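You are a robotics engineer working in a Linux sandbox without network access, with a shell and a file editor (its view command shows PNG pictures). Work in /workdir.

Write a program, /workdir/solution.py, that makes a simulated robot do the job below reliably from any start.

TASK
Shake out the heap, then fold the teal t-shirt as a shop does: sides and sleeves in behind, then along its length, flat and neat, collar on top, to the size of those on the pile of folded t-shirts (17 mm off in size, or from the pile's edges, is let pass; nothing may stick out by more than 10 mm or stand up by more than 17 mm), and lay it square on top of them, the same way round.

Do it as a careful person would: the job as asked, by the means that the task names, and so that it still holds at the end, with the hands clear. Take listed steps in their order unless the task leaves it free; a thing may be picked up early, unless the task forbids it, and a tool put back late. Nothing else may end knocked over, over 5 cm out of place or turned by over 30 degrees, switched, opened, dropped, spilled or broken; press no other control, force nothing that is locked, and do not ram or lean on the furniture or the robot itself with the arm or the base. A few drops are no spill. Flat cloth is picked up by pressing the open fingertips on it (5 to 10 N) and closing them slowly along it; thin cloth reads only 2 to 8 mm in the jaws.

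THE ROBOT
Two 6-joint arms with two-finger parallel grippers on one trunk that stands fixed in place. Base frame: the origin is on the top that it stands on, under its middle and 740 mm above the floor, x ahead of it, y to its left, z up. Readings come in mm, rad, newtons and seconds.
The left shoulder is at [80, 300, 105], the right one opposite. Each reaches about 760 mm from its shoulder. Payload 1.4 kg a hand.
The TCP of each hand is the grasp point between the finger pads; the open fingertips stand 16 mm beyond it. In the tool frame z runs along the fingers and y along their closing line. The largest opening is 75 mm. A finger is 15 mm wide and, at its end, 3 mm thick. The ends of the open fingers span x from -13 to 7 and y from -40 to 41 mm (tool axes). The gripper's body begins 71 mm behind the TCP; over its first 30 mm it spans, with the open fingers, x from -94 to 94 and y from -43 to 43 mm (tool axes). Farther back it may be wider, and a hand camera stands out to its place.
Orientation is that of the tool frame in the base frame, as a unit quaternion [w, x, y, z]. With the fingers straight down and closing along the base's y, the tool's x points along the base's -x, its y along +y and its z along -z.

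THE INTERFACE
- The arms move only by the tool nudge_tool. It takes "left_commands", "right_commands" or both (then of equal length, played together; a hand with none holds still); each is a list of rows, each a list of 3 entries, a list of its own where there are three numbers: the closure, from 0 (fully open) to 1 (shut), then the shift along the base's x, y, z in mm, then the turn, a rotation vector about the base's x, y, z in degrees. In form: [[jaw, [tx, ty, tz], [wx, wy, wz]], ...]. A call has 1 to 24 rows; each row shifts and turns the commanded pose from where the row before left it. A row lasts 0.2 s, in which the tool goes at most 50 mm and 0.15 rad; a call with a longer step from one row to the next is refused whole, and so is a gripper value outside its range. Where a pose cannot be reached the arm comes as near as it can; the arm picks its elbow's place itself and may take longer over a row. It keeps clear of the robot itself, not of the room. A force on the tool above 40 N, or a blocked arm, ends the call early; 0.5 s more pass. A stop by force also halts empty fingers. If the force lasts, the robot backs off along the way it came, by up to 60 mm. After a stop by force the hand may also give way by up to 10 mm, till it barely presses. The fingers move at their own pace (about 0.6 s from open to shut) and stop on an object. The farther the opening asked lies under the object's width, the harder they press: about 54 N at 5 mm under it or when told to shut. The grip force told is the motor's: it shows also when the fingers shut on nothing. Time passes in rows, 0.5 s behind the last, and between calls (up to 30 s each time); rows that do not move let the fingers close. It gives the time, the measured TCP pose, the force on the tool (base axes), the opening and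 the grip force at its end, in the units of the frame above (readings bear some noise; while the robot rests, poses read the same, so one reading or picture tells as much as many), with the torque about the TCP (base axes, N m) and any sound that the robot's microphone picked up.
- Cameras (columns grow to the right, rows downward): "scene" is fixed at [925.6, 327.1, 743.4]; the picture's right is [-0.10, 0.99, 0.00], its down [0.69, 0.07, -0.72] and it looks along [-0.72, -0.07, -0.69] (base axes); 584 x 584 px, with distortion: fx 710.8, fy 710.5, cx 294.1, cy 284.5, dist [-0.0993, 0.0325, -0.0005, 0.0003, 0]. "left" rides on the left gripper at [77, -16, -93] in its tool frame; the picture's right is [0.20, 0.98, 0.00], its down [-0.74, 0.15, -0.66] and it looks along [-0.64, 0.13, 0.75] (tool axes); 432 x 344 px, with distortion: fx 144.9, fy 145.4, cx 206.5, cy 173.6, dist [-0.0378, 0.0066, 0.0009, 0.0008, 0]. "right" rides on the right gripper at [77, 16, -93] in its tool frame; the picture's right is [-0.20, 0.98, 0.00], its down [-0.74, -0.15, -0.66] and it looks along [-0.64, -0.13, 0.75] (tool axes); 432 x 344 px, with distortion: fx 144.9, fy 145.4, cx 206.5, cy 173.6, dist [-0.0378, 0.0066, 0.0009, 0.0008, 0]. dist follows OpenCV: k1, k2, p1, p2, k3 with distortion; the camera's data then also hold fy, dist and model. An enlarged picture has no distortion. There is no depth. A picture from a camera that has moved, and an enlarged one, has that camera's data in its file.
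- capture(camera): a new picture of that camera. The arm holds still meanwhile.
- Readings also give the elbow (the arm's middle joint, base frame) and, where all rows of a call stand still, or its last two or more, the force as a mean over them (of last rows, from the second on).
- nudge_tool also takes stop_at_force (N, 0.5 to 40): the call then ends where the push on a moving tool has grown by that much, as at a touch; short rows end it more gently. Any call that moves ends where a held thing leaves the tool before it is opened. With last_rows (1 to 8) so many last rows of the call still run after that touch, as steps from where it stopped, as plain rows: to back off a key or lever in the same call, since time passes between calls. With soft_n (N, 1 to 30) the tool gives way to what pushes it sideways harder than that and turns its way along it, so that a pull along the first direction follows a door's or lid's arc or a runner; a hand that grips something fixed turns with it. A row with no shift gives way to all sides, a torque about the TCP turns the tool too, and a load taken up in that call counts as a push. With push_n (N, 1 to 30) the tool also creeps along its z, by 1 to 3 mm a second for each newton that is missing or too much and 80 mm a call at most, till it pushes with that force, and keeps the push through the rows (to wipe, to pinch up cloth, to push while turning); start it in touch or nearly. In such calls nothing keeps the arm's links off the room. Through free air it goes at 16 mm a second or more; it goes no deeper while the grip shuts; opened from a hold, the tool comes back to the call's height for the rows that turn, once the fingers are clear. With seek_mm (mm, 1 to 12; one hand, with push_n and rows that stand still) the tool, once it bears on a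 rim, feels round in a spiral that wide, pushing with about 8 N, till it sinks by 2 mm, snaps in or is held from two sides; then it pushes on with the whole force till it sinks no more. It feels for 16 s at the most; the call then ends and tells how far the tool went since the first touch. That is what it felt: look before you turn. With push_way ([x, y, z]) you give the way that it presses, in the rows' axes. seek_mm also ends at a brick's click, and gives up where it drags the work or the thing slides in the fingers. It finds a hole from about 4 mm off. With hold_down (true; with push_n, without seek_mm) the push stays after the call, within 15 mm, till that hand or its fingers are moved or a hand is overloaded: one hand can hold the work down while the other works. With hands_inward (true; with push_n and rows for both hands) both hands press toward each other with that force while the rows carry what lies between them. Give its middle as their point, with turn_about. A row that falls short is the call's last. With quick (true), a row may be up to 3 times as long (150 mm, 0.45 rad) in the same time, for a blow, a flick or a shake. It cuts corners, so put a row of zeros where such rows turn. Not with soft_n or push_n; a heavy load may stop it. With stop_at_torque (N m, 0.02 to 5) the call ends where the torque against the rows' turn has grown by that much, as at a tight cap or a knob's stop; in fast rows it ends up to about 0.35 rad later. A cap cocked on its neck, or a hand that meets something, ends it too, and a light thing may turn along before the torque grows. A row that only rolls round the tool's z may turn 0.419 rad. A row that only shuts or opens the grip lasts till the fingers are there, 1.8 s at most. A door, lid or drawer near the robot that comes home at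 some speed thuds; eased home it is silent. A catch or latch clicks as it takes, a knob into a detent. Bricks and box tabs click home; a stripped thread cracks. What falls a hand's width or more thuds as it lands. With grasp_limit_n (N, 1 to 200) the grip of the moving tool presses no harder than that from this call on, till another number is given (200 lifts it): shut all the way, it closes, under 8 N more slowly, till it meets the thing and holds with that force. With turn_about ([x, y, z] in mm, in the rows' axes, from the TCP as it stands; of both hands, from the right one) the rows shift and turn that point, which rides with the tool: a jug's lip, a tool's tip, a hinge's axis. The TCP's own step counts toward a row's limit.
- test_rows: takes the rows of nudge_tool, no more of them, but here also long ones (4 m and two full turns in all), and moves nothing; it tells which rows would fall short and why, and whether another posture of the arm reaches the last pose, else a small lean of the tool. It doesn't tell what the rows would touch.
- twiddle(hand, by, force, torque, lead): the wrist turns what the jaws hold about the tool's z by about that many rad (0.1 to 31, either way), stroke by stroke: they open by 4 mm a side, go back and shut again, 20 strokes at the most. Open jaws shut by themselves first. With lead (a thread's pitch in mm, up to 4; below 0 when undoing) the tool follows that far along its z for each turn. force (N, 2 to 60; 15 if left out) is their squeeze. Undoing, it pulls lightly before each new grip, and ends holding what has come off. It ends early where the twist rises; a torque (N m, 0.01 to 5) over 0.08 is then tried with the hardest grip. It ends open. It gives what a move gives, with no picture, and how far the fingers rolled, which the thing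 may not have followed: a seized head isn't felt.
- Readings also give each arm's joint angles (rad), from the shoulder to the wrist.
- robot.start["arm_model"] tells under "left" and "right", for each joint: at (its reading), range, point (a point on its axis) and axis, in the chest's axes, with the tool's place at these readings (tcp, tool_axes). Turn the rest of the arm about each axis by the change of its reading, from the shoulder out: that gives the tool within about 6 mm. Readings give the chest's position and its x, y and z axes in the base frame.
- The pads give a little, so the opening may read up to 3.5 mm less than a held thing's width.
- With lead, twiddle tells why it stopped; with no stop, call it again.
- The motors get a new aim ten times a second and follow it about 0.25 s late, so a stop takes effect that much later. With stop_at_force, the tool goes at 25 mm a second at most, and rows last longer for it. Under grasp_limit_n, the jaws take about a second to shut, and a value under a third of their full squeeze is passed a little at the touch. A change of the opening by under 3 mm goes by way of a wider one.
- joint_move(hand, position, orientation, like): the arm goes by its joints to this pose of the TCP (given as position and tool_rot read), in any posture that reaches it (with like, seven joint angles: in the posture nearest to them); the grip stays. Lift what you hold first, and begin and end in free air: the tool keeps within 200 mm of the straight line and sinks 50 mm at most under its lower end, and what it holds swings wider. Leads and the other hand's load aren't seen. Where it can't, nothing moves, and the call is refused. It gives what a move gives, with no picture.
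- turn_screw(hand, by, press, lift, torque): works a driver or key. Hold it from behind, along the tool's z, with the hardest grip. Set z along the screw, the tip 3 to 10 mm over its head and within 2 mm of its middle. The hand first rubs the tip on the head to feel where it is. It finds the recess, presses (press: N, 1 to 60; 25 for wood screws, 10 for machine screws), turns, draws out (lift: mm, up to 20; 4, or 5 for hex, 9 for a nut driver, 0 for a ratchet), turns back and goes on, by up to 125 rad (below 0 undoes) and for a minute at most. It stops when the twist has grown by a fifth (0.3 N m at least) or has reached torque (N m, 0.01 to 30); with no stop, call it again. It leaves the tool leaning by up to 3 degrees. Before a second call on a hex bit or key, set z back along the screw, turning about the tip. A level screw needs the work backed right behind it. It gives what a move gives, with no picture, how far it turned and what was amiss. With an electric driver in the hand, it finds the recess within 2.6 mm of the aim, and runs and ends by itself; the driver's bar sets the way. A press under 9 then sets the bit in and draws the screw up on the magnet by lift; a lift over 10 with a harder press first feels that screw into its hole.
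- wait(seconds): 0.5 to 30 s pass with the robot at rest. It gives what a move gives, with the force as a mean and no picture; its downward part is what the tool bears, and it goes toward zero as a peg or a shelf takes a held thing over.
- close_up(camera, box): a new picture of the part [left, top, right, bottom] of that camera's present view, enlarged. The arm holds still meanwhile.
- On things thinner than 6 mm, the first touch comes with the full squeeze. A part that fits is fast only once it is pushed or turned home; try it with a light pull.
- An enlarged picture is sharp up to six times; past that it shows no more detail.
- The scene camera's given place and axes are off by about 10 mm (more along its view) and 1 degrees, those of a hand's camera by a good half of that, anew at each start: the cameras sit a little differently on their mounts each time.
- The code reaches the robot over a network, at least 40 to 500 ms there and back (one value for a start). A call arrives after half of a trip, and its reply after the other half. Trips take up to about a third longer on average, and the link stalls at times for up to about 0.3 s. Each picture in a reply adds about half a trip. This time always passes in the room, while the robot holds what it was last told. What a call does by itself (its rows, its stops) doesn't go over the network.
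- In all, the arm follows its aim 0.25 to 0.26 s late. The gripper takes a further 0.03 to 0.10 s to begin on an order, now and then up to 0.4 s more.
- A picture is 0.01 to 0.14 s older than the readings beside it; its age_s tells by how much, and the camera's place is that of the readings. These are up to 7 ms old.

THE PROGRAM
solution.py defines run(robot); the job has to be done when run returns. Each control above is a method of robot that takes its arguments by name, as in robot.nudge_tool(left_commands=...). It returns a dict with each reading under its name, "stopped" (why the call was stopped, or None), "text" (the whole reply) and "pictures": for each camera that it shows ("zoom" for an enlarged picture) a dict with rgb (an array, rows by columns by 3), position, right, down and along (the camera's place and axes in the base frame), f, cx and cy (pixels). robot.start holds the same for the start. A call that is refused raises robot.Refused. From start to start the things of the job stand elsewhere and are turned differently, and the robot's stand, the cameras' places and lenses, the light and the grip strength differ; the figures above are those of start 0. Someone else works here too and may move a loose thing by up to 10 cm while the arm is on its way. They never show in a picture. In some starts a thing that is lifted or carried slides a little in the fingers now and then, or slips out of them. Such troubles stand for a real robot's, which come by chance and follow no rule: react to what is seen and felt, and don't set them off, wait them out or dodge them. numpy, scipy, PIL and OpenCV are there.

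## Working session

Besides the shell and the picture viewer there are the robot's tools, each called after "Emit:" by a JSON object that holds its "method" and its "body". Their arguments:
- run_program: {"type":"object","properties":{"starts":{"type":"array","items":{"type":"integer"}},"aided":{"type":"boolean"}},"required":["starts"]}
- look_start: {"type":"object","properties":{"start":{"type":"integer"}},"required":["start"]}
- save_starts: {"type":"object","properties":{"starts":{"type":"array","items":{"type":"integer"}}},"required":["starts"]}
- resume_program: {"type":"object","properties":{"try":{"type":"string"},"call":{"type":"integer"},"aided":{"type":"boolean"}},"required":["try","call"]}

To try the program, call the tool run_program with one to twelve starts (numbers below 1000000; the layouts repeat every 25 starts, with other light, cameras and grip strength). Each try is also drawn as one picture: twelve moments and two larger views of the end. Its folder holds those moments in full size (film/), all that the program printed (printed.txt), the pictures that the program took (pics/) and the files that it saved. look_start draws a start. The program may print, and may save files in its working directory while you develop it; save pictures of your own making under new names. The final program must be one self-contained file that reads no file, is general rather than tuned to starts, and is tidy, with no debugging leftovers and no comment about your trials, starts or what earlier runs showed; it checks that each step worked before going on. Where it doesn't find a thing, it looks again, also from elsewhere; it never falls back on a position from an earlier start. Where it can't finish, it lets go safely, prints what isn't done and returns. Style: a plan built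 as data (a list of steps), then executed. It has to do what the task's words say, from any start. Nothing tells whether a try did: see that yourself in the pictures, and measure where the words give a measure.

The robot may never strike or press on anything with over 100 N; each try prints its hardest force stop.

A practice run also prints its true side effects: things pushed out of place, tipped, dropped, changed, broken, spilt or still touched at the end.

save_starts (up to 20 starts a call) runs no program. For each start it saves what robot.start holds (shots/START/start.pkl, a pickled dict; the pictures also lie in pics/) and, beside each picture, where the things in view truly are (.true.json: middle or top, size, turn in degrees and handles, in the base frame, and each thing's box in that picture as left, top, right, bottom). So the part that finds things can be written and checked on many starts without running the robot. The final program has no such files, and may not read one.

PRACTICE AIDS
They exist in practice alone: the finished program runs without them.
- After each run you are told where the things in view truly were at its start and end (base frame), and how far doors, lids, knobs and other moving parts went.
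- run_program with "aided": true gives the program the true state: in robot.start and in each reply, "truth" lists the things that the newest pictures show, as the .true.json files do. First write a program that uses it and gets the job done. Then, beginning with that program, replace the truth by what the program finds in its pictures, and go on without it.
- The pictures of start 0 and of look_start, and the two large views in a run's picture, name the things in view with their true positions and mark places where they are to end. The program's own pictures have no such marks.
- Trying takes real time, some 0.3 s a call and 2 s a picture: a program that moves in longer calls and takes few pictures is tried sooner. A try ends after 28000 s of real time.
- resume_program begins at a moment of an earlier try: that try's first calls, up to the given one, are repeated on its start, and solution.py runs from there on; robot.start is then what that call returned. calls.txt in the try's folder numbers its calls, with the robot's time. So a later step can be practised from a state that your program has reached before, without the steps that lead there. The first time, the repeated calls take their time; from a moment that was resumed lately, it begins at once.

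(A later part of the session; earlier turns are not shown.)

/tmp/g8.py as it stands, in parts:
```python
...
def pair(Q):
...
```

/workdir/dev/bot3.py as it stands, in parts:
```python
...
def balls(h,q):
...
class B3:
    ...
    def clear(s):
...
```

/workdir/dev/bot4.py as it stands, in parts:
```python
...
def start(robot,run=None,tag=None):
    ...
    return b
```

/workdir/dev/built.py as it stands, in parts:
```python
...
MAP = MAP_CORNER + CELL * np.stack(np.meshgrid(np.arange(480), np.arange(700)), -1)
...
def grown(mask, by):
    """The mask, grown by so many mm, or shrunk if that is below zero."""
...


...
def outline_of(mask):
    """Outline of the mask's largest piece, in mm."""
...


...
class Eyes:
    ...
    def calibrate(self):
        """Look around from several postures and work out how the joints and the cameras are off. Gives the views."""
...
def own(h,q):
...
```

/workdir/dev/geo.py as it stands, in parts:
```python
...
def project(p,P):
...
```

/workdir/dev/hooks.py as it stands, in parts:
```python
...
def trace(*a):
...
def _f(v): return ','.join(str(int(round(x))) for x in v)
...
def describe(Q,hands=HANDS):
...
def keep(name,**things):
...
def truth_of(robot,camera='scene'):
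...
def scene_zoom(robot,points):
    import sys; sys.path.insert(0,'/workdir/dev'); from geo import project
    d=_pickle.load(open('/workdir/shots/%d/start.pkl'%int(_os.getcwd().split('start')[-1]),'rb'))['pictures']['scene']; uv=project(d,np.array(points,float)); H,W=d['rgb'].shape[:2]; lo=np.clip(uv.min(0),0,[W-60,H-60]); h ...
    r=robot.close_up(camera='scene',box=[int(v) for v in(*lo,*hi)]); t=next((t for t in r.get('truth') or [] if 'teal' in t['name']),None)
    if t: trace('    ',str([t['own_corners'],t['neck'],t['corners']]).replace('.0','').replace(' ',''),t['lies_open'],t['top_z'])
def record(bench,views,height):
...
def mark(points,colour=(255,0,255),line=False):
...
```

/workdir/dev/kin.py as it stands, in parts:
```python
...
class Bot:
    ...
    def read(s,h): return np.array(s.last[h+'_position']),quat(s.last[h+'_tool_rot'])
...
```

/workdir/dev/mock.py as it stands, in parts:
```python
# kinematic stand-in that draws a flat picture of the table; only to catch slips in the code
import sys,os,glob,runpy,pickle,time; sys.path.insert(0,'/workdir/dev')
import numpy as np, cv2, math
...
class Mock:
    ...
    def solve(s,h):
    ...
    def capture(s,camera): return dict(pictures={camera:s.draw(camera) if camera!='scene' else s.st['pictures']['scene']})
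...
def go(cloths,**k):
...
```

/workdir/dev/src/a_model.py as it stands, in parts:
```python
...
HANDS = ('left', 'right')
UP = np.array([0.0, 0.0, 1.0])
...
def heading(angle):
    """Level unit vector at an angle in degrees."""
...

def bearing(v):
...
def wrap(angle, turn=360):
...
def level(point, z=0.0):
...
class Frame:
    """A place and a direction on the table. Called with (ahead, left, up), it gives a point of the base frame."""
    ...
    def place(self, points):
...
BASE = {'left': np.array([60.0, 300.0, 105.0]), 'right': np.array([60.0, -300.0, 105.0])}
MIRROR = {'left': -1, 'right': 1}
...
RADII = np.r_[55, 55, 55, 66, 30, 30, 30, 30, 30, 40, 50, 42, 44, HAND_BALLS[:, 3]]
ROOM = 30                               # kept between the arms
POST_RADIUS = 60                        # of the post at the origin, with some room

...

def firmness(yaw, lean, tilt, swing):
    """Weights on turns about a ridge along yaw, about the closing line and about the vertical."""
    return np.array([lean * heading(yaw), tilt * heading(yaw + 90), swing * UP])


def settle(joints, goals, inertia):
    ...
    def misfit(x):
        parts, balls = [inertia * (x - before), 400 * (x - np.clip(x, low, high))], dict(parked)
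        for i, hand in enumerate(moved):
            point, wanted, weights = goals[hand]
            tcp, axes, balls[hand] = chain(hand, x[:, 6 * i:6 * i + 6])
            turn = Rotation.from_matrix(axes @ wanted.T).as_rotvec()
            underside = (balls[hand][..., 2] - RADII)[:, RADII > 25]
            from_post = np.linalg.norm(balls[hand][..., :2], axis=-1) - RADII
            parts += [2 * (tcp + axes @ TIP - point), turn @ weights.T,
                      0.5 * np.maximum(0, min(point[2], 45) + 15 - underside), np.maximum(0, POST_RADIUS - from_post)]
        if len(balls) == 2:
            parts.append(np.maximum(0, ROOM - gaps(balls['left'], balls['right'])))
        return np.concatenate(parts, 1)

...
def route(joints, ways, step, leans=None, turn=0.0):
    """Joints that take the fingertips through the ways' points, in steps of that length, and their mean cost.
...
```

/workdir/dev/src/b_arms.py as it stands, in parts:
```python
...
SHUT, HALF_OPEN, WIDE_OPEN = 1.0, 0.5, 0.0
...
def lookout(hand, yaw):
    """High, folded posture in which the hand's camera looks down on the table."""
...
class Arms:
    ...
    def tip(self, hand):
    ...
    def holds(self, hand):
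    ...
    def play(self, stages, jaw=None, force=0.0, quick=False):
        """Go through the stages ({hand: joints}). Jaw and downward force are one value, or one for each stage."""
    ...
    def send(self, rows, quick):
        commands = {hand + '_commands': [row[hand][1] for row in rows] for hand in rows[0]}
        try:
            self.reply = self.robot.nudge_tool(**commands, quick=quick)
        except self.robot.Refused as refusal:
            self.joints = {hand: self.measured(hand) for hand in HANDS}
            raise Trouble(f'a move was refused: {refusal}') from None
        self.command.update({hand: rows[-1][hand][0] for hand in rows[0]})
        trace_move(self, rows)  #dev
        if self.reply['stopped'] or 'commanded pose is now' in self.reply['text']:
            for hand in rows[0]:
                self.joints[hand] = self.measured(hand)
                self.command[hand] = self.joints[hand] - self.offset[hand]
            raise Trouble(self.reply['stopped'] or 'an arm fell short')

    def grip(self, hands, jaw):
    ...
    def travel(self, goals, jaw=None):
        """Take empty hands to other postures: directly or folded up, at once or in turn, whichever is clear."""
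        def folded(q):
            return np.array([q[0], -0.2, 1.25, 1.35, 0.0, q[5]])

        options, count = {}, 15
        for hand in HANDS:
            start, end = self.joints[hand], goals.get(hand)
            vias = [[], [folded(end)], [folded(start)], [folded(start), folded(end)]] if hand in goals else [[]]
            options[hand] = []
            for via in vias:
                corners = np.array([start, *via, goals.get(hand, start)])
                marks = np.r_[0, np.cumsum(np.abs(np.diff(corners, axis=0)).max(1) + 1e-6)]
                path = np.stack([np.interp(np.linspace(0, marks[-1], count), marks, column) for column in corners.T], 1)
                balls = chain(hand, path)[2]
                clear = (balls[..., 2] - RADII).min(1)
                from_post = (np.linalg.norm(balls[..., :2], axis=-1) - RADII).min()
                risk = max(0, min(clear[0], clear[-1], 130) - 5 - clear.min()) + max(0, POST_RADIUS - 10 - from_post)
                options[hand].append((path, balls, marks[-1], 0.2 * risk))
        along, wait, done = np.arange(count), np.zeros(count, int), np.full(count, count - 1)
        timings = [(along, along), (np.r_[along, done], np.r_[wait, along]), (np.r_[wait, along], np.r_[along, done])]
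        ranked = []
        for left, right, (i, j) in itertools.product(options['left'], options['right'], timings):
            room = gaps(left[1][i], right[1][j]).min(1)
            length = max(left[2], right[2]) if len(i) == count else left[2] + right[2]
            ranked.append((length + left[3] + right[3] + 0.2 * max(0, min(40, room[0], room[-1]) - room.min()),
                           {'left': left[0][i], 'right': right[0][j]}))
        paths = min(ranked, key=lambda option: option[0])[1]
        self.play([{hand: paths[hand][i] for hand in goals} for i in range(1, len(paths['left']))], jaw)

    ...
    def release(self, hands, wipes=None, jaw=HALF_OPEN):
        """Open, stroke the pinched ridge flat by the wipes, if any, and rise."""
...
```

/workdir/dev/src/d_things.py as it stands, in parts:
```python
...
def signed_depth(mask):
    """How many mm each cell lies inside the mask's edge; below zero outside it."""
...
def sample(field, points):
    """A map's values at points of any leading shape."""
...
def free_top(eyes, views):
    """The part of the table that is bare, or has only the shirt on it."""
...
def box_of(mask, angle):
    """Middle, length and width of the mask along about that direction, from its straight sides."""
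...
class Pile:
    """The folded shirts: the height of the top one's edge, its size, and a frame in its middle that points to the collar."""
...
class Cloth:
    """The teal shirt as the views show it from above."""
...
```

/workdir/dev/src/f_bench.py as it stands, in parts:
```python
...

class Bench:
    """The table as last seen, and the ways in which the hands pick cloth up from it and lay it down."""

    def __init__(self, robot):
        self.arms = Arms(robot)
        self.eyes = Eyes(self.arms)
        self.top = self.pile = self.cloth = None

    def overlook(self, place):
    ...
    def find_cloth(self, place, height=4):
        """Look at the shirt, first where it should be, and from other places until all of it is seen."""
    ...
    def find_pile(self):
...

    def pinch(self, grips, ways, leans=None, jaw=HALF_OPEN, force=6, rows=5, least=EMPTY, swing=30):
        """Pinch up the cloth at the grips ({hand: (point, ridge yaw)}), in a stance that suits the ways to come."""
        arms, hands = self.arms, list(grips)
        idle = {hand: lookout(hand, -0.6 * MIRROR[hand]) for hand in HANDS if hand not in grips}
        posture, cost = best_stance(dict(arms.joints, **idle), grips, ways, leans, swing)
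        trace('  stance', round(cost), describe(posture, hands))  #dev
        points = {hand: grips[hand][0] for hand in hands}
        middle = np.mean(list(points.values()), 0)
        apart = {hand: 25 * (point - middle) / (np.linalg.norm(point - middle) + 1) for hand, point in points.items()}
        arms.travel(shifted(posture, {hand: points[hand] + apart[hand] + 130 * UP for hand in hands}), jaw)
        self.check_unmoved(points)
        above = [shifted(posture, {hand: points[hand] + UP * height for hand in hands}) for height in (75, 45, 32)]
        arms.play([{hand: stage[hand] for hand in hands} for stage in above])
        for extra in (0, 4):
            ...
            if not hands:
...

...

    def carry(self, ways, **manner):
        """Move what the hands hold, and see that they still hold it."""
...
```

```bash
cd /workdir; python - <<'E'
p='dev/src/a_model.py'; s=open(p).read()
s=s.replace('''def firmness(yaw, lean''','''def own_gaps(hand, balls):
    """For each ball of the hand, the room to its own upper arm and base and to the post."""
    hand_balls = balls[..., 10:, :]
    upper_arm = (np.linalg.norm(hand_balls[..., None, :] - balls[..., None, :4, :], axis=-1) - RADII[:4]).min(-1)
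    from_base = hand_balls - BASE[hand]
    base = np.hypot(np.linalg.norm(from_base[..., :2], axis=-1), np.maximum(0, from_base[..., 2])) - BASE_RADIUS
    post = np.linalg.norm(hand_balls[..., :2], axis=-1) - POST_RADIUS
    return np.minimum.reduce([upper_arm, base, post]) - RADII[10:]


def firmness(yaw, lean''')
s=s.replace('''ROOM = 30                               # kept between the arms
POST_RADIUS = 60                        # of the post at the origin, with some room''','''BASE_RADIUS, POST_RADIUS = 62, 35       # of an arm's base and of the post at the origin
ROOM = 30                               # kept between the robot's parts''')
s=s.replace('''            from_post = np.linalg.norm(balls[hand][..., :2], axis=-1) - RADII
''','').replace("np.maximum(0, POST_RADIUS - from_post)]","np.maximum(0, ROOM - own_gaps(hand, balls[hand]))]")
open(p,'w').write(s)
p='dev/src/b_arms.py'; s=open(p).read()
s=s.replace('''                from_post = (np.linalg.norm(balls[..., :2], axis=-1) - RADII).min()
                risk = max(0, min(clear[0], clear[-1], 130) - 5 - clear.min()) + max(0, POST_RADIUS - 10 - from_post)
''','''                risk = max(0, min(clear[0], clear[-1], 130) - 5 - clear.min()) + max(0, 20 - own_gaps(hand, balls).min())
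''')
s=s.replace("if self.reply['stopped'] or 'commanded pose is now' in self.reply['text']:","if self.reply['stopped'] or any(words in self.reply['text'] for words in ('out of reach', 'commanded pose is now')):")
open(p,'w').write(s)

p='dev/src/f_bench.py'; s=open(p).read()
s=s.replace('''class Bench:''','''NEAREST, FARTHEST = 200, 590            # from its base, where a hand works well on the table


def straining(hand, points, farthest=FARTHEST):
    """A cost for working at these points: small within easy reach, large beyond it."""
    reach = np.linalg.norm(np.asarray(points)[..., :2] - BASE[hand][:2], axis=-1)
    return np.maximum(0, reach - farthest) ** 2 + 0.5 * np.maximum(0, NEAREST - reach) ** 2 + 0.002 * (reach - 400) ** 2


def abreast(poses):
    """Ways for both hands through poses (x, y, z, bearing from the right hand to the left one, span)."""
    poses = np.array(poses, float)
    across = np.array([heading(angle) * span / 2 for angle, span in poses[:, 3:]])
    return {'left': poses[:, :3] + across, 'right': poses[:, :3] - across}


def pose_of(points):
    across = points['left'] - points['right']
    return np.array([*(points['left'] + points['right']) / 2, 90 + wrap(bearing(across) - 90), np.linalg.norm(across[:2])])


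class Bench:''')
s=s.replace('''    def pinch(self''','''    def place_for(self, angles, outline, points):
        """The frame in which the outline lies on the free table and each (hand, ahead, left, farthest) is in reach.

        Gives it with its cost. The angles that it may have come with costs of their own."""
        room = signed_depth(self.top & ~grown(self.pile.mask, 15))
        origins = MAP[::5, ::5][room[::5, ::5] > 0]
        edge = np.concatenate([np.linspace(a, b, 4, endpoint=False) for a, b in zip(outline, np.roll(outline, -1, 0))])
        best = []
        for angle, cost in angles.items():
            turn = Frame((0, 0), angle)
            cost += 0.3 * (np.maximum(0, 10 - sample(room, origins[:, None] + turn.place(edge))) ** 2).sum(1)
            cost += sum(straining(hand, origins + turn(ahead, left)[:2], farthest) for hand, ahead, left, farthest in points)
            best.append((Frame(origins[cost.argmin()], angle), cost.min()))
        frame, cost = min(best, key=lambda option: option[1])
        trace('  place', _f(frame.origin[:2]), round(frame.angle), 'cost', round(cost)); mark(frame.place(outline), (255, 255, 0), True)  #dev
        return frame, cost

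    def pinch(self''')
s=s.replace('''        trace('  stance', round(cost), describe(posture, hands))  #dev''','''        trace('  stance', round(cost), describe(posture, hands)); mark([grip[0] for grip in grips.values()])  #dev''')
s=s.replace('''    def carry(self, ways, **manner):''','''    def put_down(self):
        """Lower whatever the hands still hold onto the free table, and let go."""
        arms = self.arms
        holding = [hand for hand in HANDS if arms.holds(hand)]
        low = [hand for hand in HANDS if hand not in holding and arms.tip(hand)[2] < 100]
        if low:
            arms.release(low, jaw=min(HALF_OPEN, *(arms.jaw[hand] for hand in low)))
        if len(holding) == 1:
            arms.travel({hand: lookout(hand, -0.6 * MIRROR[hand]) for hand in HANDS if hand not in holding})
        if holding:
            middle = np.mean([arms.tip(hand) for hand in holding], 0)
            room = signed_depth(self.top & ~self.pile.mask)
            spots = MAP[room > min(170, room.max() - 10)]
            shift = level(spots[np.linalg.norm(spots - middle[:2], axis=1).argmin()] - middle[:2]) * (middle[2] > 100)
            arms.carry({hand: [arms.tip(hand) + shift, level(arms.tip(hand) + shift, min(50, middle[2]))] for hand in holding}, 30)
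            arms.release(holding)

    def carry(self, ways, **manner):''')
open(p,'w').write(s)

p='dev/src/d_things.py'; s=open(p).read()
s+='''
    def hold_near(self, point, yaw, margin=9):
        """The place nearest to the point where both half-open fingertips stand on the cloth, for a ridge along yaw."""
        spots = MAP[self.depth > 0]
        room = np.min([sample(self.depth, spots + Frame((0, 0), yaw)(along, across)[:2])
                       for along in (-7, 7) for across in (-19, 19)], 0)
        return level(spots[(np.linalg.norm(spots - point[:2], axis=1) + 8 * np.maximum(0, margin - room)).argmin()], 2)

    def ends(self):
        """The two points of the outline that lie farthest apart."""
        hull = cv2.convexHull(self.outline.astype(np.float32))[:, 0].astype(float)
        return max(itertools.combinations(hull, 2), key=lambda pair: np.linalg.norm(pair[0] - pair[1]))

    def fitted(self, frame, points):
        """The frame, moved so that its points lie on the outline, and how far inside it each of them then lies."""
        def misfit(x):
            return sample(self.depth, Frame(x[:2], x[2] / 4).place(points))

        x = np.array([*frame.origin[:2], 4 * frame.angle])
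        for tolerance in np.repeat([25, 10, 4], 4):
            errors = misfit(x)
            slope = np.stack([(misfit(x + step) - misfit(x - step)) / 4 for step in 2 * np.eye(3)], 1)
            weights = 1 / (1 + (errors / tolerance) ** 2)
            x -= np.linalg.solve(slope.T @ (slope * weights[:, None]) + 0.05 * np.eye(3), slope.T @ (weights * errors))
        return Frame(x[:2], x[2] / 4), misfit(x)
'''
open(p,'w').write(s)
E
cat > dev/src/e_shirt.py <<'E'
# ------------------------------------------------------------------ the shirt's cut (mm ahead of the hem's middle, and to its left)

LENGTH, HALF_WIDTH = 430, 151


def mirrored(points):
    return np.array([(ahead, side * left) for side in (1, -1) for ahead, left in points], float)


BODY_MARKS = mirrored([(0, left) for left in (20, 55, 90, 125)] + [(ahead, HALF_WIDTH) for ahead in (40, 80, 120, 160)]
                      + [(413, 15), (420, 40), (422, 80), (410, 105)])
E
cat > dev/src/g_job.py <<'E'
# ------------------------------------------------------------------ the job

class Job(Bench):
    """The steps by which the shirt gets from the heap onto the pile."""

    def __init__(self, robot):
        super().__init__(robot)
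        self.side = 1                   # 1 where the pile lies to the right of the free table, else -1
        self.shirt = None               # frame from the hem's middle to the collar, while the shirt lies flat
        self.let_go_at = None

    def survey(self):
        views = self.eyes.calibrate()
        self.top, self.pile = free_top(self.eyes, views), Pile(self.eyes, views)
        self.side = 1 if self.pile.frame.origin[1] < 0 else -1
        self.cloth = Cloth(self.eyes, views, 4)
        keep('survey', top=self.top, pile=dict(self.pile.__dict__, frame=(self.pile.frame.origin, self.pile.frame.angle)), errors=self.eyes.errors, wood=self.eyes.wood)  #dev
        self.find_cloth(self.cloth.middle)

    def grips_at(self, corners):
        """Grips beside two corners, shared out between the hands."""
        def cost(pair):
            line = bearing(pair[0] - pair[1])
            crossing = max(0, abs(wrap(line - 90)) - 90)
            return sum(straining(hand, corner, 630) for hand, corner in zip(HANDS, pair)) + 5 * crossing ** 2

        left, right = min(itertools.permutations(corners), key=cost)
        yaw = bearing(left - right)
        return {'left': (self.cloth.hold_near(left, yaw), yaw), 'right': (self.cloth.hold_near(right, yaw), yaw)}

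    def string_out(self, end):
        """Hang the cloth from one end and lay it out in a line: its lowest corner becomes the other end."""
        hand = min(HANDS, key=lambda each: straining(each, end))
        other = HANDS[hand == 'left']
        yaw = bearing(level(end) - BASE[hand])
        point = min((self.cloth.hold_near(end, yaw + turn) for turn in (0,)), key=lambda spot: np.linalg.norm(spot[:2] - end))
        angles = {angle: 0.0 for angle in range(0, 360, 10) if MIRROR[hand] * heading(angle)[1] < -0.3}
        frame, _ = self.place_for(angles, [(20, 25), (-470, 70), (-470, -70), (20, -25)],
                                  [(hand, 0, 0, FARTHEST), (hand, -430, 0, FARTHEST), (other, -470, 0, 560)])
        above = (level(self.cloth.middle) + frame(-400)) / 2
        reach = level(above - BASE[hand])
        above += reach * (np.clip(np.linalg.norm(reach), 300, 480) / np.linalg.norm(reach) - 1)
        lift, lay = [point + 50 * UP, above + 590 * UP], [frame(-430, 0, 490), frame(-30, 0, 50), frame(0, 0, 15)]
        self.pinch({hand: (point, yaw)}, {hand: lift}, swing=10)
        for way in (lift, lay):
            turn = bearing(way[-1] - BASE[hand]) - bearing(self.arms.tip(hand) - BASE[hand])
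            self.carry({hand: way}, step=36, turn=turn)
        self.arms.release([hand])
        self.let_go_at = frame.origin
        self.find_cloth(frame(-230))

    def hang(self, grips, span, height, start, then=(), **manner):
        """Pinch the cloth with both hands and let it hang taut between them, at the pose (x, y, bearing) to start from."""
        first = pose_of({hand: grip[0] for hand, grip in grips.items()})
        last = np.array([*start[:2], height, start[2], span])
        poses = [first + [0, 0, 45, 0, 0]]
        for share in (0.2, 0.5, 0.8, 1):
            pose = first + (last - first) * share
            pose[:2] += (self.cloth.middle - (first[:2] + last[:2]) / 2) * 2 * share * (1 - share)
            pose[2] = height * min(1, 0.2 + 1.3 * share)
            poses.append(pose)
        self.pinch(grips, abreast(poses + list(then)), **manner)
        self.carry(abreast(poses), step=30)
        glance(self)  #dev
        return last

    def shake(self, pose):
        jolts = [pose + [0, 0, rise, 0, -10] for rise in (70, 70, 0, 70, 70, 0)]
        stages, joints = [], self.arms.joints
        for jolt in jolts:
            stages.append(route(joints, abreast([jolt]), 200)[0][-1])
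        self.arms.play(stages + [{hand: joints[hand] for hand in HANDS}], quick=True)

    def laying(self, frame, line, span, length):
        """Poses that lay a hanging length of cloth down behind the frame's origin."""
        return [[*frame(ahead, 0, up), line, span] for ahead, up in ((-length, length + 15), (-35, 45), (0, 10))]

    def spread(self, corners, span, length):
        """Hang the cloth from two corners, shake it, and lay it out flat."""
        grips = self.grips_at(corners)
        span = max(pose_of({hand: grips[hand][0] for hand in HANDS})[4],
                   span - sum(min(np.linalg.norm(grip[0][:2] - corner) for corner in corners) for grip in grips.values())) + 12
        half = span / 2
        points = [(hand, ahead, -MIRROR[hand] * left, farthest) for hand in HANDS
                  for ahead, left, farthest in ((0, half, FARTHEST), (30 - length, half, 640), (20 - length, 130, FARTHEST))]
        frame, _ = self.place_for({angle: 0.0 for angle in range(-30, 31, 5)},
                                  [(10, half), (-length, 140), (-length, -140), (10, -half)], points)
        lay = self.laying(frame, frame.angle + 90, span, length)
        self.shake(self.hang(grips, span, length + 50, np.take(lay[0], [0, 1, 3]), lay))
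        glance(self)  #dev
        self.carry(abreast(lay), step=26)
        self.arms.release(HANDS)
        self.find_cloth(frame(-length / 2))

    def spread_from_hem(self, corners):
        """Hang the shirt from the corners of its hem and lay it out with the print on top."""
        grips = self.grips_at(corners)
        span = 2 * HALF_WIDTH - 0.7 * sum(min(np.linalg.norm(grip[0][:2] - corner) for corner in corners) for grip in grips.values()) + 10
        length = LENGTH - 30
        pose = self.hang(grips, span, length + 50, (400, 170 * self.side, 90))
        away = not print_faces_away(self)
        way = 1 if away else -1
        points = [(hand, ahead, -way * MIRROR[hand] * span / 2, farthest) for hand in HANDS
                  for ahead, farthest in ((0, 620), (30 - length, 650))]
        collar_hand, hem_hand = HANDS[::self.side]
        points += [(collar_hand, 25 - length, 90 * self.side, FARTHEST), (hem_hand, 0, 90 * self.side, FARTHEST)]
        angles = [-self.side * angle for angle in range(30, 95, 5)] if away else [180 + self.side * angle for angle in range(0, 45, 5)]
        frame, _ = self.place_for(dict.fromkeys(angles, 0.0), mirrored([(30, 150), (-190, 155), (-290, 200), (-length, 80)])[[0, 1, 2, 3, 7, 6, 5, 4]], points)
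        lay = self.laying(frame, wrap(frame.angle + 90 * way), span, length)
        self.carry(abreast(np.linspace(pose, np.add(lay[0], [0, 0, 25, 0, 0]), 4)[1:]), step=30)
        self.carry(abreast(lay), step=26)
        self.arms.release(HANDS)
        self.find_cloth(frame(-length / 2))

    def fold_first_side(self):
        """Hang the shirt from the line of one crease and lay it down onto the side that hangs beyond it."""
        side, half = self.side, (self.pile.width + 8) / 2
        collar_hand, hem_hand = HANDS[::side]
        ends = {collar_hand: LENGTH - 38, hem_hand: 24}
        grips = {hand: (self.shirt(ahead, -side * half, 2), self.shirt.angle) for hand, ahead in ends.items()}
        span = ends[collar_hand] - ends[hem_hand] + 14
        points = [(hand, ahead, -MIRROR[hand] * span / 2, farthest) for hand in HANDS
                  for ahead, farthest in ((0, 600), (-240, 650), (25 - 2 * half, FARTHEST))]
        outline = np.array([(25, 215), (-210, 200), (-270, 120), (-220, 0), (-220, -215), (25, -215)]) * [1, side]
        frame, _ = self.place_for({side * angle: 1.5 * (30 - angle) ** 2 for angle in range(0, 36, 3)}, outline, points)
        lay = [[*frame(ahead, 0, up), frame.angle + 90, span] for ahead, up in ((-250, 320), (-235, 280), (-35, 55), (0, 8))]
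        self.hang(grips, span, 355, np.take(lay[0], [0, 1, 3]), lay)
        self.carry(abreast(lay), step=22)
        self.arms.release(HANDS)
        self.find_cloth(frame(-120), 5)
        self.shirt = Frame(frame(25 - half, -side * LENGTH / 2), frame.angle + 90 * side)

    def fold_second_side(self):
        """Lift the other crease over the shirt's middle and lay it back, so that the side slides in behind."""
        side, width = self.side, self.pile.width + 8
        marks = np.array([(ahead, -side * width / 2) for ahead in range(60, 380, 30)] + [(0, side * left) for left in (-40, 0, 40, 80)]
                         + [(413, 15), (420, 40), (422, 80), (413, -15), (420, -40)], float)
        self.shirt, misfit = self.cloth.fitted(self.shirt, marks)
        trace('  half', _f(self.shirt.origin[:2]), round(self.shirt.angle), _f(misfit), 'sun', self.cloth.sun is not None and _f(self.shirt.local(self.cloth.sun)))  #dev
        collar_hand, hem_hand = HANDS[::side]
        ends = {collar_hand: (LENGTH - 38, 7), hem_hand: (24, -7)}
        grips = {hand: (self.shirt(ahead, side * width / 2, 2), self.shirt.angle) for hand, (ahead, _) in ends.items()}
        lift, lay = ({hand: [self.shirt(ahead + stretch, side * (width / 2 - inward), up) for inward, up in way]
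                      for hand, (ahead, stretch) in ends.items()} for way in ([(20, 35), (150, 160)], [(122, 125), (25, 34), (0, 8)]))
        self.pinch(grips, {hand: lift[hand] + lay[hand] for hand in HANDS})
        self.carry(lift, step=20)
        glance(self)  #dev
        self.carry(lay, step=15)
        self.arms.release(HANDS)
        self.find_cloth(self.shirt(LENGTH / 2), 6)

    def fold_onto_pile(self):
        """Lift the strip by its middle, so that it hangs doubled, and lay it on the pile with the collar's half on top."""
        strip, length, width = box_of(self.cloth.mask, self.shirt.angle)
        trace('  strip', _f(strip.origin[:2]), round(strip.angle), round(length), round(width), 'sun', self.cloth.sun is not None and _f(strip.local(self.cloth.sun)))  #dev
        pile = self.find_pile()
        crease, half, top = length / 2 - pile.length - 9, width / 2 - 16, pile.height + 12
        turn = wrap(pile.frame.angle - strip.angle)
        sides = dict(zip(HANDS, (-1, 1)))
        grips = {hand: (strip(crease, side * half, 3), strip.angle + 90) for hand, side in sides.items()}
        first = pose_of({hand: grips[hand][0] for hand in HANDS}) + [0, 0, 0, 0, 4]
        lay = [[*pile.frame(ahead - pile.length / 2, 0, top + up), first[3] + turn, first[4]]
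               for ahead, up in ((243, 222), (233, 200), (68, 50), (24, 18))]
        lift = [first + [0, 0, 60, 0, 0], *np.linspace(first + [0, 0, top + 222, 0, 0], lay[0], 3)]
        leans = [0, 25, 40]
        self.pinch(grips, abreast(lift + lay[1:]), [0] * 4 + leans, WIDE_OPEN, 9, 12, 4.5)
        self.carry(abreast(lift), step=20)
        glance(self)  #dev
        self.carry(abreast(lay[1:]), step=13, leans=leans)
        trace('   ', describe(self.arms.joints)); glance(self)  #dev
        self.arms.release(HANDS, dict.fromkeys(HANDS, -45 * pile.frame.ahead + 8 * UP))
        self.find_cloth(pile.frame.origin, top + 12)
        local = pile.frame.local(self.cloth.outline)  #dev
        trace('RESULT', _f(local.min(0)), _f(local.max(0)), 'pile', round(pile.length), round(pile.width), pile.height); mark(outline_of(pile.mask), (255, 128, 0), True); glance(self)  #dev
E
cat >> dev/hooks.py <<'E'
def glance(b):
    r=b.arms.robot.capture(camera='scene'); t=next((t for t in r.get('truth') or [] if 'teal' in t['name']),None)
    keep('glance',pic=r['pictures']['scene'],tips={h:b.arms.tip(h) for h in HANDS},truth=t)
    if r['pictures']['scene'] is not None: cv2.imwrite(f'gl{_N[0]:03d}.jpg',r['pictures']['scene']['rgb'][...,::-1])
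    if t: trace(f'     gl{_N[0]:03d}',str([t['own_corners'],t['neck']]).replace('.0','').replace(' ',''),t['lies_open'],t['top_z'])
    b.glanced=t; b.scene=r['pictures']['scene']
E
cat > dev/x_aided.py <<'E'
def print_faces_away(job):
    import sys; sys.path.insert(0,'/workdir/dev'); from geo import project
    p=job.scene; m=(job.arms.tip('left')+job.arms.tip('right'))/2; P=np.array([m+[0,j,-k] for j in range(-70,71,5) for k in range(220,340,5)]); uv=project(p,P).round().astype(int); H,W=p['rgb'].shape[:2]
    ok=(uv>=0).all(1)&(uv<[W,H]).all(1); c=np.log(p['rgb'][uv[ok,1],uv[ok,0]]+8.); sun=((c[:,1]-c[:,2]>.45)&(c[:,0]-c[:,1]<.28)).sum(); trace('  sun in scene',ok.sum(),sun)
    return sun>10
def teal(job):
    for cam in('left','right','scene'):
        t=truth_of(job.arms.robot,cam)
        if t: return np.array(t['own_corners'])[:,:2],np.array(t['neck'][:2])
def run(robot):
    job=Job(robot); job.survey(); last=None; trace(_time.ctime())
    for n in range(9):
        c=job.cloth; C,N=teal(job); D=sample(c.depth,C); dist=lambda a,b:np.linalg.norm(a-b); hem=(C[0]+C[1])/2; ends=c.ends(); snap=lambda p:c.outline[(np.linalg.norm(c.outline-p,axis=1)-.6*np.linalg.norm(c.outline-c.middle,axis=1)).argmin()]
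        F,mis=c.fitted(Frame(hem,bearing(N-hem)),BODY_MARKS); trace('STATE',n,'depths',_f(D),'hem',round(dist(C[0],C[1])),'len',round(dist(N,hem)),'diam',round(dist(*ends)),'misfit',_f(mis))
        try:
            if dist(C[0],C[1])>270 and dist(N,hem)>385 and c.sun is not None and (np.abs(mis)<14).mean()>.7: job.shirt=F; mark(F.place(BODY_MARKS),(0,255,0)); break
            elif D[:2].max()<16 and dist(C[0],C[1])>150: trace('OP hem'); job.spread_from_hem([snap(p) for p in C[:2]])
            elif D[2:].max()<22 and dist(C[2],C[3])>200 and last!='sleeves' and n: trace('OP sleeves'); last='sleeves'; job.spread([snap(p) for p in C[2:]],470,310)
            elif dist(*ends)>440 and last!='ends': trace('OP ends'); last='ends'; job.spread(list(ends),0,290)
            else:
                trace('OP rope'); last='rope'; job.string_out(max(ends,key=lambda e:dist(e,c.middle if job.let_go_at is None else job.let_go_at[:2])))
        except Trouble as e:
            trace('TROUBLE',e); job.put_down(); job.find_cloth(c.middle)
    else: return
    for step in(job.fold_first_side,job.fold_second_side,job.fold_onto_pile):
        trace('OP',step.__name__,_time.ctime())
        try: step()
        except Trouble as e: trace('TROUBLE',e); glance(job); job.put_down(); return
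E
cat > /tmp/mk1.py <<'E'
import sys; sys.path.insert(0,'/workdir/dev')
from mock import *
half=[(0,0),(0,151),(235,150),(215,200),(320,235),(395,150),(430,62),(412,0)]; T=np.array(half+[(a,-b) for a,b in half[-2:0:-1]],float)
def st(F,poly,sun=None): return (F.place(poly),None if sun is None else F(*sun))
which=sys.argv[1]; pile={'a':((278,-161),134),'b':((208,-90),138),'c':((244,-122),107),'d':((257,-171),152)}[sys.argv[2]]
Fs=Frame((200,210),0) if which=='P' else Frame((520,60),130); Ft=Frame((215,210),0); F1=Frame((490,-30),110)
strip=np.array([(0,92),(430,92),(430,-92),(0,-92)]); halfway=T.copy(); halfway[:,1]=np.maximum(T[:,1],-92)
cl=[st(Frame((490,146),0),[(-90,0),(0,110),(90,0),(0,-120)]),st(Frame((300,420),-60),[(0,20),(400,80),(500,0),(400,-60),(0,-20)]),st(Frame((540,200),0),[(0,260),(-320,90),(0,-260)]),st(Ft,T*[.8,1]),st(Fs,T,(300,0)),st(F1,halfway,(300,0)),st(F1,strip,(300,0)),st(Frame(*pile),strip*[.5,1]-[108,0],(0,0))]
mid=lambda k:(np.array([cl[k][0].mean(0)]*4),cl[k][0].mean(0)+1)
tr=[mid(0),mid(1),(np.array([[540,460],[450,200],[540,-60],[220,290.]]),np.array([400,200.])),(Ft.place([(0,151),(0,-151),(256,235),(256,-235)]),Ft(300)[:2]),(Fs.place([(0,151),(0,-151),(320,235),(320,-235)]),Fs(412)[:2])]
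B.teal=lambda job:tr[job.arms.robot.n]; B.print_faces_away=lambda job:which=='P'
go(cl,pile=pile)
E
python dev/build.py dev/x_aided.py; python -W ignore /tmp/mk1.py P a;  grep -v "overlook\|calibrate" /tmp/mock_start8/log.txt | cut -c1-170
```

```text
mock ok 47 s, robot 361 s, least gap 9
SEEN k002 area 20988 mid 490,143 sun None 
Tue Dec 22 14:08:26 2026
STATE 0 depths 69,69,69,69 hem 0 len 1 diam 222 misfit 0,2,5,-12,-25,-13,-2,-28,-264,-273,-278,-270,-3,-18,-51,-84,-114,-127,-140,-154,-264,-279,-293,-288
OP rope
  place 430,450 80 cost 0
  stance 72 ['l yaw -32 tilt 35 lean -0']
  pinch.travel t=33.5 r1 | l 494,99,167 e -4,31,35 F 0,0,0 op 37.5 | r 367,-374,403 e 18,31,-6 F 0,0,0 op 37.5 gap 414  
  pinch.travel t=35.0 r0 | l 500,66,122 e 2,-2,-10 F 0,0,0 op 37.5 | r 355,-413,403 e 6,-7,-6 F 0,0,0 op 37.5 gap 405  
  string_out.pinch t=36.3 r0 | l 497,66,24 e -1,-2,-10 F 0,0,0 op 37.5  
  pinch.press t=38.4 r0 | l 472,84,-37 e -26,16,-41 F 0,0,0 op 37.5  
  pinch.shut t=40.1 r0 | l 477,81,-31 e -21,13,-35 F 0,0,0 op 6.5  
  pinch.shut t=41.0 r0 | l 477,81,-31 e -21,13,-35 F 0,0,0 op 6.5  
  carry.carry t=46.5 r0 | l 438,90,507 e 0,0,0 F 0,0,0 op 6.5  
  carry.carry t=47.8 r0 | l 426,94,592 e 0,-5,3 F 0,0,0 op 6.5  
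  carry.carry t=53.1 r0 | l 439,452,10 e 9,2,-5 F 0,0,0 op 6.5  
  release.grip t=54.0 r0 | l 439,452,10 e 9,2,-5 F 0,0,0 op 37.5  
  string_out.release t=55.3 r0 | l 424,449,99 e -6,-1,4 F 0,0,0 op 37.5  
SEEN k003 area 43656 mid 440,190 sun None 
STATE 1 depths 49,49,49,49 hem 0 len 1 diam 497 misfit -4,-13,-22,-31,-1,36,-1,-41,-297,-303,-304,-291,6,14,25,16,25,0,-26,-58,-296,-305,-308,-297
OP ends
  place -50,310 30 cost 42
  stance 3140 ['l yaw 123 tilt -3 lean -0', 'r yaw 101 tilt 68 lean 0']
  pinch.travel t=75.0 r4 | l 341,390,158 e 24,-1,26 F 0,0,0 op 37.5 | r 515,1,182 e 0,0,0 F 0,0,0 op 37.5 gap 332  
  pinch.travel t=76.5 r0 | l 318,396,124 e 0,4,-8 F 0,0,0 op 37.5 | r 548,12,132 e 7,0,0 F 0,0,0 op 37.5 gap 360  
  hang.pinch t=78.0 r0 | l 331,368,27 e 1,-2,-7 F 0,0,0 op 37.5 | r 528,36,24 e 0,2,-10 F 0,0,0 op 37.5 gap 308  
  pinch.press t=80.1 r0 | l 317,371,-17 e -13,1,-17 F 0,0,0 op 37.5 | r 518,21,-45 e -10,-13,-51 F 0,0,0 op 37.5 gap 321  
  pinch.shut t=81.8 r0 | l 319,371,-15 e -11,1,-15 F 0,0,0 op 6.5 | r 520,24,-37 e -8,-10,-43 F 0,0,0 op 6.5 gap 320  
  pinch.shut t=82.7 r0 | l 319,371,-15 e -11,1,-15 F 0,0,0 op 6.5 | r 520,24,-37 e -8,-10,-43 F 0,0,0 op 6.5 gap 320  
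  carry.carry t=88.2 r1 | l 159,388,304 e 0,0,0 F 0,0,0 op 6.5 | r 320,12,293 e 0,0,0 F 0,0,0 op 6.5 gap 312  
  carry.carry t=93.7 r0 | l -128,350,338 e 0,0,0 F 0,0,0 op 6.5 | r 76,2,330 e 0,0,0 F 0,0,0 op 6.5 gap 137  
  carry.carry t=99.2 r0 | l -247,346,345 e 0,0,0 F 0,0,0 op 6.5 | r -56,-38,218 e 0,0,0 F 0,0,0 op 6.5 gap 224  
  carry.carry t=104.3 r0 | l -396,371,343 e 0,21,3 F 0,0,0 op 6.5 | r -211,-7,347 e -10,2,7 F 0,0,0 op 6.5 gap 316  
  spread.shake t=106.4 r0 | l -398,372,340 e -3,22,0 F 0,0,0 op 6.5 | r -195,-13,336 e 6,-4,-4 F 0,0,0 op 6.5 gap 317  
  carry.carry t=111.9 r1 | l -214,440,89 e -64,-44,79 F 0,0,0 op 6.5 | r -17,106,81 e 0,0,0 F 0,0,0 op 6.5 gap 157  
  carry.carry t=117.4 r0 | l -147,486,2 e 4,2,-8 F 0,0,0 op 6.5 | r 53,137,14 e 2,1,4 F 0,0,0 op 6.5 gap 169  
  release.grip t=118.3 r0 | l -147,486,2 e 4,2,-8 F 0,0,0 op 37.5 | r 53,137,14 e 2,1,4 F 0,0,0 op 37.5 gap 169  
  spread.release t=119.6 r0 | l -146,478,93 e 5,-6,3 F 0,0,0 op 37.5 | r 52,137,102 e 1,1,12 F 0,0,0 op 37.5 gap 144  
SEEN k006 area 84620 mid 434,230 sun None 
STATE 2 depths 1,89,-3,-1 hem 275 len 161 diam 516 misfit 14,-11,-40,-65,-61,-33,-9,15,-148,-152,-149,-134,44,33,1,-29,-38,-23,-9,4,-152,-163,-171,-162
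OP sleeves
  place -40,310 30 cost 51
  stance 3874 ['l yaw 124 tilt -5 lean 0', 'r yaw 147 tilt -31 lean 0']
  pinch.travel t=132.1 r5 | l 296,240,220 e 0,0,0 F 0,0,0 op 37.5 | r 443,-48,221 e 0,0,0 F 0,0,0 op 37.5 gap 130  
  pinch.travel t=135.8 r0 | l 238,306,130 e -7,0,-2 F 0,0,0 op 37.5 | r 532,3,132 e 4,7,0 F 0,0,0 op 37.5 gap 143  
  hang.pinch t=137.3 r0 | l 262,289,28 e 0,1,-6 F 0,0,0 op 37.5 | r 513,12,21 e 1,-2,-13 F 0,0,0 op 37.5 gap 102  
  pinch.press t=139.4 r0 | l 247,291,-14 e -15,3,-14 F 0,0,0 op 37.5 | r 499,14,-29 e -13,0,-33 F 0,0,0 op 37.5 gap 104  
  pinch.shut t=141.1 r0 | l 250,291,-12 e -12,3,-13 F 0,0,0 op 6.5 | r 502,15,-22 e -10,1,-26 F 0,0,0 op 6.5 gap 103  
  pinch.shut t=142.0 r0 | l 250,291,-12 e -12,3,-13 F 0,0,0 op 6.5 | r 502,15,-22 e -10,1,-26 F 0,0,0 op 6.5 gap 103  
  carry.carry t=147.5 r1 | l 163,383,323 e 0,0,0 F 0,0,0 op 6.5 | r 335,33,309 e 0,0,0 F 0,0,0 op 6.5 gap 143  
  carry.carry t=153.0 r0 | l -118,343,350 e 0,0,0 F 0,0,0 op 6.5 | r 97,14,349 e 0,0,0 F 0,0,0 op 6.5 gap 122  
  carry.carry t=158.5 r0 | l -264,333,358 e 0,0,0 F 0,0,0 op 6.5 | r -38,10,288 e 0,0,0 F 0,0,0 op 6.5 gap 214  
  carry.carry t=161.8 r0 | l -396,371,363 e 1,36,3 F 0,0,0 op 6.5 | r -215,-11,357 e -2,0,-3 F 0,0,0 op 6.5 gap 310  
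  spread.shake t=163.9 r0 | l -396,371,362 e 1,36,1 F 0,0,0 op 6.5 | r -207,-16,357 e 6,-5,-2 F 0,0,0 op 6.5 gap 312  
  carry.carry t=169.4 r0 | l -212,425,103 e 0,0,0 F 0,0,0 op 6.5 | r -30,99,107 e 0,0,0 F 0,0,0 op 6.5 gap 184  
  carry.carry t=171.9 r0 | l -132,477,2 e 4,2,-8 F 0,0,0 op 6.5 | r 57,143,8 e 2,-2,-2 F 0,0,0 op 6.5 gap 52  
  release.grip t=172.8 r0 | l -132,477,2 e 4,2,-8 F 0,0,0 op 37.5 | r 57,143,8 e 2,-2,-2 F 0,0,0 op 37.5 gap 52  
  spread.release t=174.3 r0 | l -132,470,93 e 4,-6,3 F 0,0,0 op 37.5 | r 53,148,93 e -2,3,3 F 0,0,0 op 37.5 gap 59  
SEEN k009 area 117384 mid 392,211 sun None 
STATE 3 depths 0,-2,0,-2 hem 302 len 300 diam 466 misfit 0,0,0,0,2,2,1,1,-75,-78,-79,-72,0,0,0,-1,2,0,2,0,-75,-79,-80,-73
OP hem
  stance 53 ['l yaw 90 tilt 5 lean 0', 'r yaw 90 tilt 35 lean 0']
  pinch.travel t=186.8 r3 | l 284,344,160 e 41,-26,28 F 0,0,0 op 37.5 | r 247,45,163 e 0,0,0 F 0,0,0 op 37.5 gap 156  
  pinch.travel t=188.3 r0 | l 244,375,129 e 0,4,-3 F 0,0,0 op 37.5 | r 245,57,124 e -2,4,-8 F 0,0,0 op 37.5 gap 172  
  hang.pinch t=189.8 r0 | l 245,345,28 e 1,-1,-6 F 0,0,0 op 37.5 | r 245,78,25 e -1,0,-9 F 0,0,0 op 37.5 gap 123  
  pinch.press t=191.9 r0 | l 236,346,-11 e -8,0,-12 F 0,0,0 op 37.5 | r 234,53,-28 e -12,-25,-32 F 0,0,0 op 37.5 gap 136  
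  pinch.shut t=193.6 r0 | l 237,346,-10 e -7,0,-10 F 0,0,0 op 6.5 | r 236,58,-24 e -10,-20,-28 F 0,0,0 op 6.5 gap 133  
  pinch.shut t=194.5 r0 | l 237,346,-10 e -7,0,-10 F 0,0,0 op 6.5 | r 236,58,-24 e -10,-20,-28 F 0,0,0 op 6.5 gap 133  
  carry.carry t=199.2 r0 | l 402,303,448 e 2,0,-2 F 0,0,0 op 6.5 | r 400,30,470 e 0,-7,20 F 0,0,0 op 6.5 gap 147  
  place -100,180 195 cost 297
  carry.carry t=201.3 r0 | l 252,411,442 e 0,-1,2 F 0,0,0 op 6.5 | r 324,164,432 e 3,8,-8 F 0,0,0 op 6.5 gap 123  
  carry.carry t=206.8 r1 | l 65,419,206 e 0,0,0 F 0,0,0 op 6.5 | r 131,106,205 e 0,0,0 F 0,0,0 op 6.5 gap 30  
  carry.carry t=212.3 r0 | l -109,323,46 e 0,0,0 F 0,0,0 op 6.5 | r -29,67,46 e 0,0,0 F 0,0,0 op 6.5 gap 53  
  carry.carry t=216.2 r0 | l -137,307,11 e -3,-1,1 F 0,0,0 op 6.5 | r -70,60,18 e -2,5,9 F 0,0,0 op 6.5 gap 79  
  release.grip t=217.1 r0 | l -137,307,11 e -3,-1,1 F 0,0,0 op 37.5 | r -70,60,18 e -2,5,9 F 0,0,0 op 37.5 gap 79  
  spread_from_hem.release t=219.8 r0 | l -135,309,97 e -1,0,7 F 0,0,0 op 37.5 | r -70,56,91 e -2,0,2 F 0,0,0 op 37.5 gap 163  
SEEN k011 area 146744 mid 420,211 sun 500,210 
STATE 4 depths 0,-1,0,0 hem 302 len 412 diam 501 misfit 2,2,1,2,3,2,1,-1,5,6,1,3,2,1,2,2,1,1,1,1,3,3,0,2
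OP fold_first_side Tue Dec 22 14:08:49 2026
  place -100,290 30 cost 31
  stance 2459 ['l yaw -4 tilt 44 lean -0', 'r yaw 11 tilt 59 lean 0']
  pinch.travel t=234.9 r5 | l 628,124,133 e 9,3,1 F 0,0,0 op 37.5 | r 266,66,229 e 0,0,0 F 0,0,0 op 37.5 gap 54  
  pinch.travel t=236.8 r0 | l 628,124,133 e 9,3,1 F 0,0,0 op 37.5 | r 199,120,124 e -1,2,-8 F 0,0,0 op 37.5 gap 19  
  hang.pinch t=238.3 r0 | l 592,118,23 e -1,-2,-11 F 0,0,0 op 37.5 | r 226,117,24 e 1,-2,-10 F 0,0,0 op 37.5 gap 28  
  pinch.press t=240.4 r0 | l 559,130,-48 e -33,10,-53 F 0,0,0 op 37.5 | r 214,100,-32 e -11,-19,-38 F 0,0,0 op 37.5 gap 41  
  pinch.shut t=242.1 r0 | l 566,128,-40 e -27,8,-45 F 0,0,0 op 6.5 | r 217,103,-27 e -8,-16,-33 F 0,0,0 op 6.5 gap 39  
  pinch.shut t=243.0 r0 | l 566,128,-40 e -27,8,-45 F 0,0,0 op 6.5 | r 217,103,-27 e -8,-16,-33 F 0,0,0 op 6.5 gap 39  
  carry.carry t=248.5 r1 | l 268,343,305 e 0,0,0 F 0,0,0 op 6.5 | r 116,8,312 e 0,0,0 F 0,0,0 op 6.5 gap 203  
  carry.carry t=254.0 r0 | l 20,420,361 e 0,0,0 F 0,0,0 op 6.5 | r 24,-16,338 e 0,0,0 F 0,0,0 op 6.5 gap 75  
  carry.carry t=259.5 r0 | l -127,364,353 e 0,0,0 F 0,0,0 op 6.5 | r -65,-12,354 e 0,0,0 F 0,0,0 op 6.5 gap 231  
  carry.carry t=265.0 r0 | l -325,344,360 e 0,0,0 F 0,0,0 op 6.5 | r -181,0,358 e 40,1,3 F 0,0,0 op 6.5 gap 278  
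  carry.carry t=266.3 r0 | l -405,377,358 e 0,34,3 F 0,0,0 op 6.5 | r -231,2,360 e -10,2,5 F 0,0,0 op 6.5 gap 302  
  carry.carry t=271.8 r0 | l -222,443,41 e -26,-13,33 F 0,0,0 op 6.5 | r -32,110,47 e -27,-15,39 F 0,0,0 op 6.5 gap 148  
  carry.carry t=273.1 r0 | l -193,458,-1 e 2,2,-9 F 0,0,0 op 6.5 | r -5,133,6 e 0,8,-2 F 0,0,0 op 6.5 gap 134  
  release.grip t=274.0 r0 | l -193,458,-1 e 2,2,-9 F 0,0,0 op 37.5 | r -5,133,6 e 0,8,-2 F 0,0,0 op 37.5 gap 134  
  fold_first_side.release t=275.3 r0 | l -196,456,97 e -1,0,9 F 0,0,0 op 37.5 | r -7,125,100 e -1,1,12 F 0,0,0 op 37.5 gap 123  
SEEN k013 area 111624 mid 376,159 sun 388,252 
OP fold_second_side Tue Dec 22 14:08:57 2026
  half 307,-81 137 18,3,-9,-22,-2,8,2,-1,-11,-37,-64,0,-35,-71,-110,-166,-190,-225,-150,-142 sun 168,-298
  stance 439 ['l yaw -43 tilt 35 lean 0', 'r yaw 137 tilt 5 lean 0']
  pinch.travel t=294.8 r4 | l -8,83,167 e 0,0,0 F 0,0,0 op 37.5 | r 251,-148,161 e 0,0,0 F 0,0,0 op 37.5 gap 171  
  pinch.travel t=296.5 r0 | l -53,141,131 e 7,5,0 F 0,0,0 op 37.5 | r 249,-146,126 e 3,2,-6 F 0,0,0 op 37.5 gap 274  
  fold_second_side.pinch t=298.0 r0 | l -42,118,29 e 0,-1,-5 F 0,0,0 op 37.5 | r 225,-130,27 e -2,1,-7 F 0,0,0 op 37.5 gap 244  
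  pinch.press t=300.1 r0 | l -42,131,-10 e 0,11,-14 F 0,0,0 op 37.5 | r 221,-136,-13 e -7,-5,-14 F 0,0,0 op 37.5 gap 248  
  pinch.shut t=301.8 r0 | l -42,129,-9 e 0,9,-13 F 0,0,0 op 6.5 | r 222,-136,-12 e -5,-4,-12 F 0,0,0 op 6.5 gap 247  
  pinch.shut t=302.7 r0 | l -42,129,-9 e 0,9,-13 F 0,0,0 op 6.5 | r 222,-136,-12 e -5,-4,-12 F 0,0,0 op 6.5 gap 247  
  carry.carry t=306.6 r0 | l 54,200,156 e 0,-12,7 F 0,0,0 op 6.5 | r 345,-21,163 e 10,6,3 F 0,0,0 op 6.5 gap 178  
  carry.carry t=310.5 r0 | l -49,122,8 e -2,-2,0 F 0,0,0 op 6.5 | r 231,-133,8 e -1,3,0 F 0,0,0 op 6.5 gap 197  
  release.grip t=311.4 r0 | l -49,122,8 e -2,-2,0 F 0,0,0 op 37.5 | r 231,-133,8 e -1,3,0 F 0,0,0 op 37.5 gap 197  
  fold_second_side.release t=312.7 r0 | l -46,124,96 e 1,-1,8 F 0,0,0 op 37.5 | r 234,-136,97 e 2,0,9 F 0,0,0 op 37.5 gap 200  
SEEN k015 area 79780 mid 415,172 sun 386,250 
OP fold_onto_pile Tue Dec 22 14:09:02 2026
  strip 416,172 110 432 186 sun 84,1
  stance 154 ['l yaw 21 tilt 9 lean -0', 'r yaw 21 tilt 46 lean 0']
  pinch.travel t=328.9 r2 | l 489,198,203 e -25,1,70 F 0,0,0 op 75.0 | r 287,112,183 e -36,-15,50 F 0,0,0 op 75.0 gap 53  
  pinch.travel t=330.2 r0 | l 525,199,133 e 10,3,0 F 0,0,0 op 75.0 | r 323,128,124 e 0,1,-9 F 0,0,0 op 75.0 gap 25  
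  fold_onto_pile.pinch t=331.7 r0 | l 496,188,28 e 4,0,-7 F 0,0,0 op 75.0 | r 348,136,25 e 1,1,-10 F 0,0,0 op 75.0 gap 30  
  pinch.press t=333.8 r0 | l 477,193,-35 e -15,5,-37 F 0,0,0 op 75.0 | r 321,97,-56 e -26,-39,-62 F 0,0,0 op 75.0 gap 38  
  pinch.shut t=336.9 r0 | l 480,192,-29 e -12,4,-32 F 0,0,0 op 6.5 | r 326,105,-46 e -20,-31,-52 F 0,0,0 op 6.5 gap 35  
  pinch.shut t=337.8 r0 | l 480,192,-29 e -12,4,-32 F 0,0,0 op 6.5 | r 326,105,-46 e -20,-31,-52 F 0,0,0 op 6.5 gap 35  
  carry.carry t=343.3 r1 | l 368,98,266 e 0,0,0 F 0,0,0 op 6.5 | r 238,16,270 e 0,0,0 F 0,0,0 op 6.5 gap 31  
  carry.carry t=345.8 r0 | l 238,-4,264 e -4,7,-2 F 0,0,0 op 6.5 | r 129,-127,262 e 0,-7,-4 F 0,0,0 op 6.5 gap 37  
  carry.carry t=351.3 r0 | l 402,-173,62 e 7,-5,0 F 0,0,0 op 6.5 | r 282,-280,58 e 2,-3,-5 F 0,0,0 op 6.5 gap 29  
    ['l yaw 65 tilt -19 lean -9', 'r yaw 27 tilt 14 lean -29']
  release.grip t=352.2 r0 | l 402,-173,62 e 7,-5,0 F 0,0,0 op 37.5 | r 282,-280,58 e 2,-3,-5 F 0,0,0 op 37.5 gap 29  
  fold_onto_pile.release t=354.3 r0 | l 431,-203,170 e 6,-3,20 F 0,0,0 op 37.5 | r 311,-310,158 e -1,-1,8 F 0,0,0 op 37.5 gap 31  
SEEN k018 area 26684 mid 274,-150 sun 274,-150 
RESULT -74,-86 96,75 pile 218 176 32
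```

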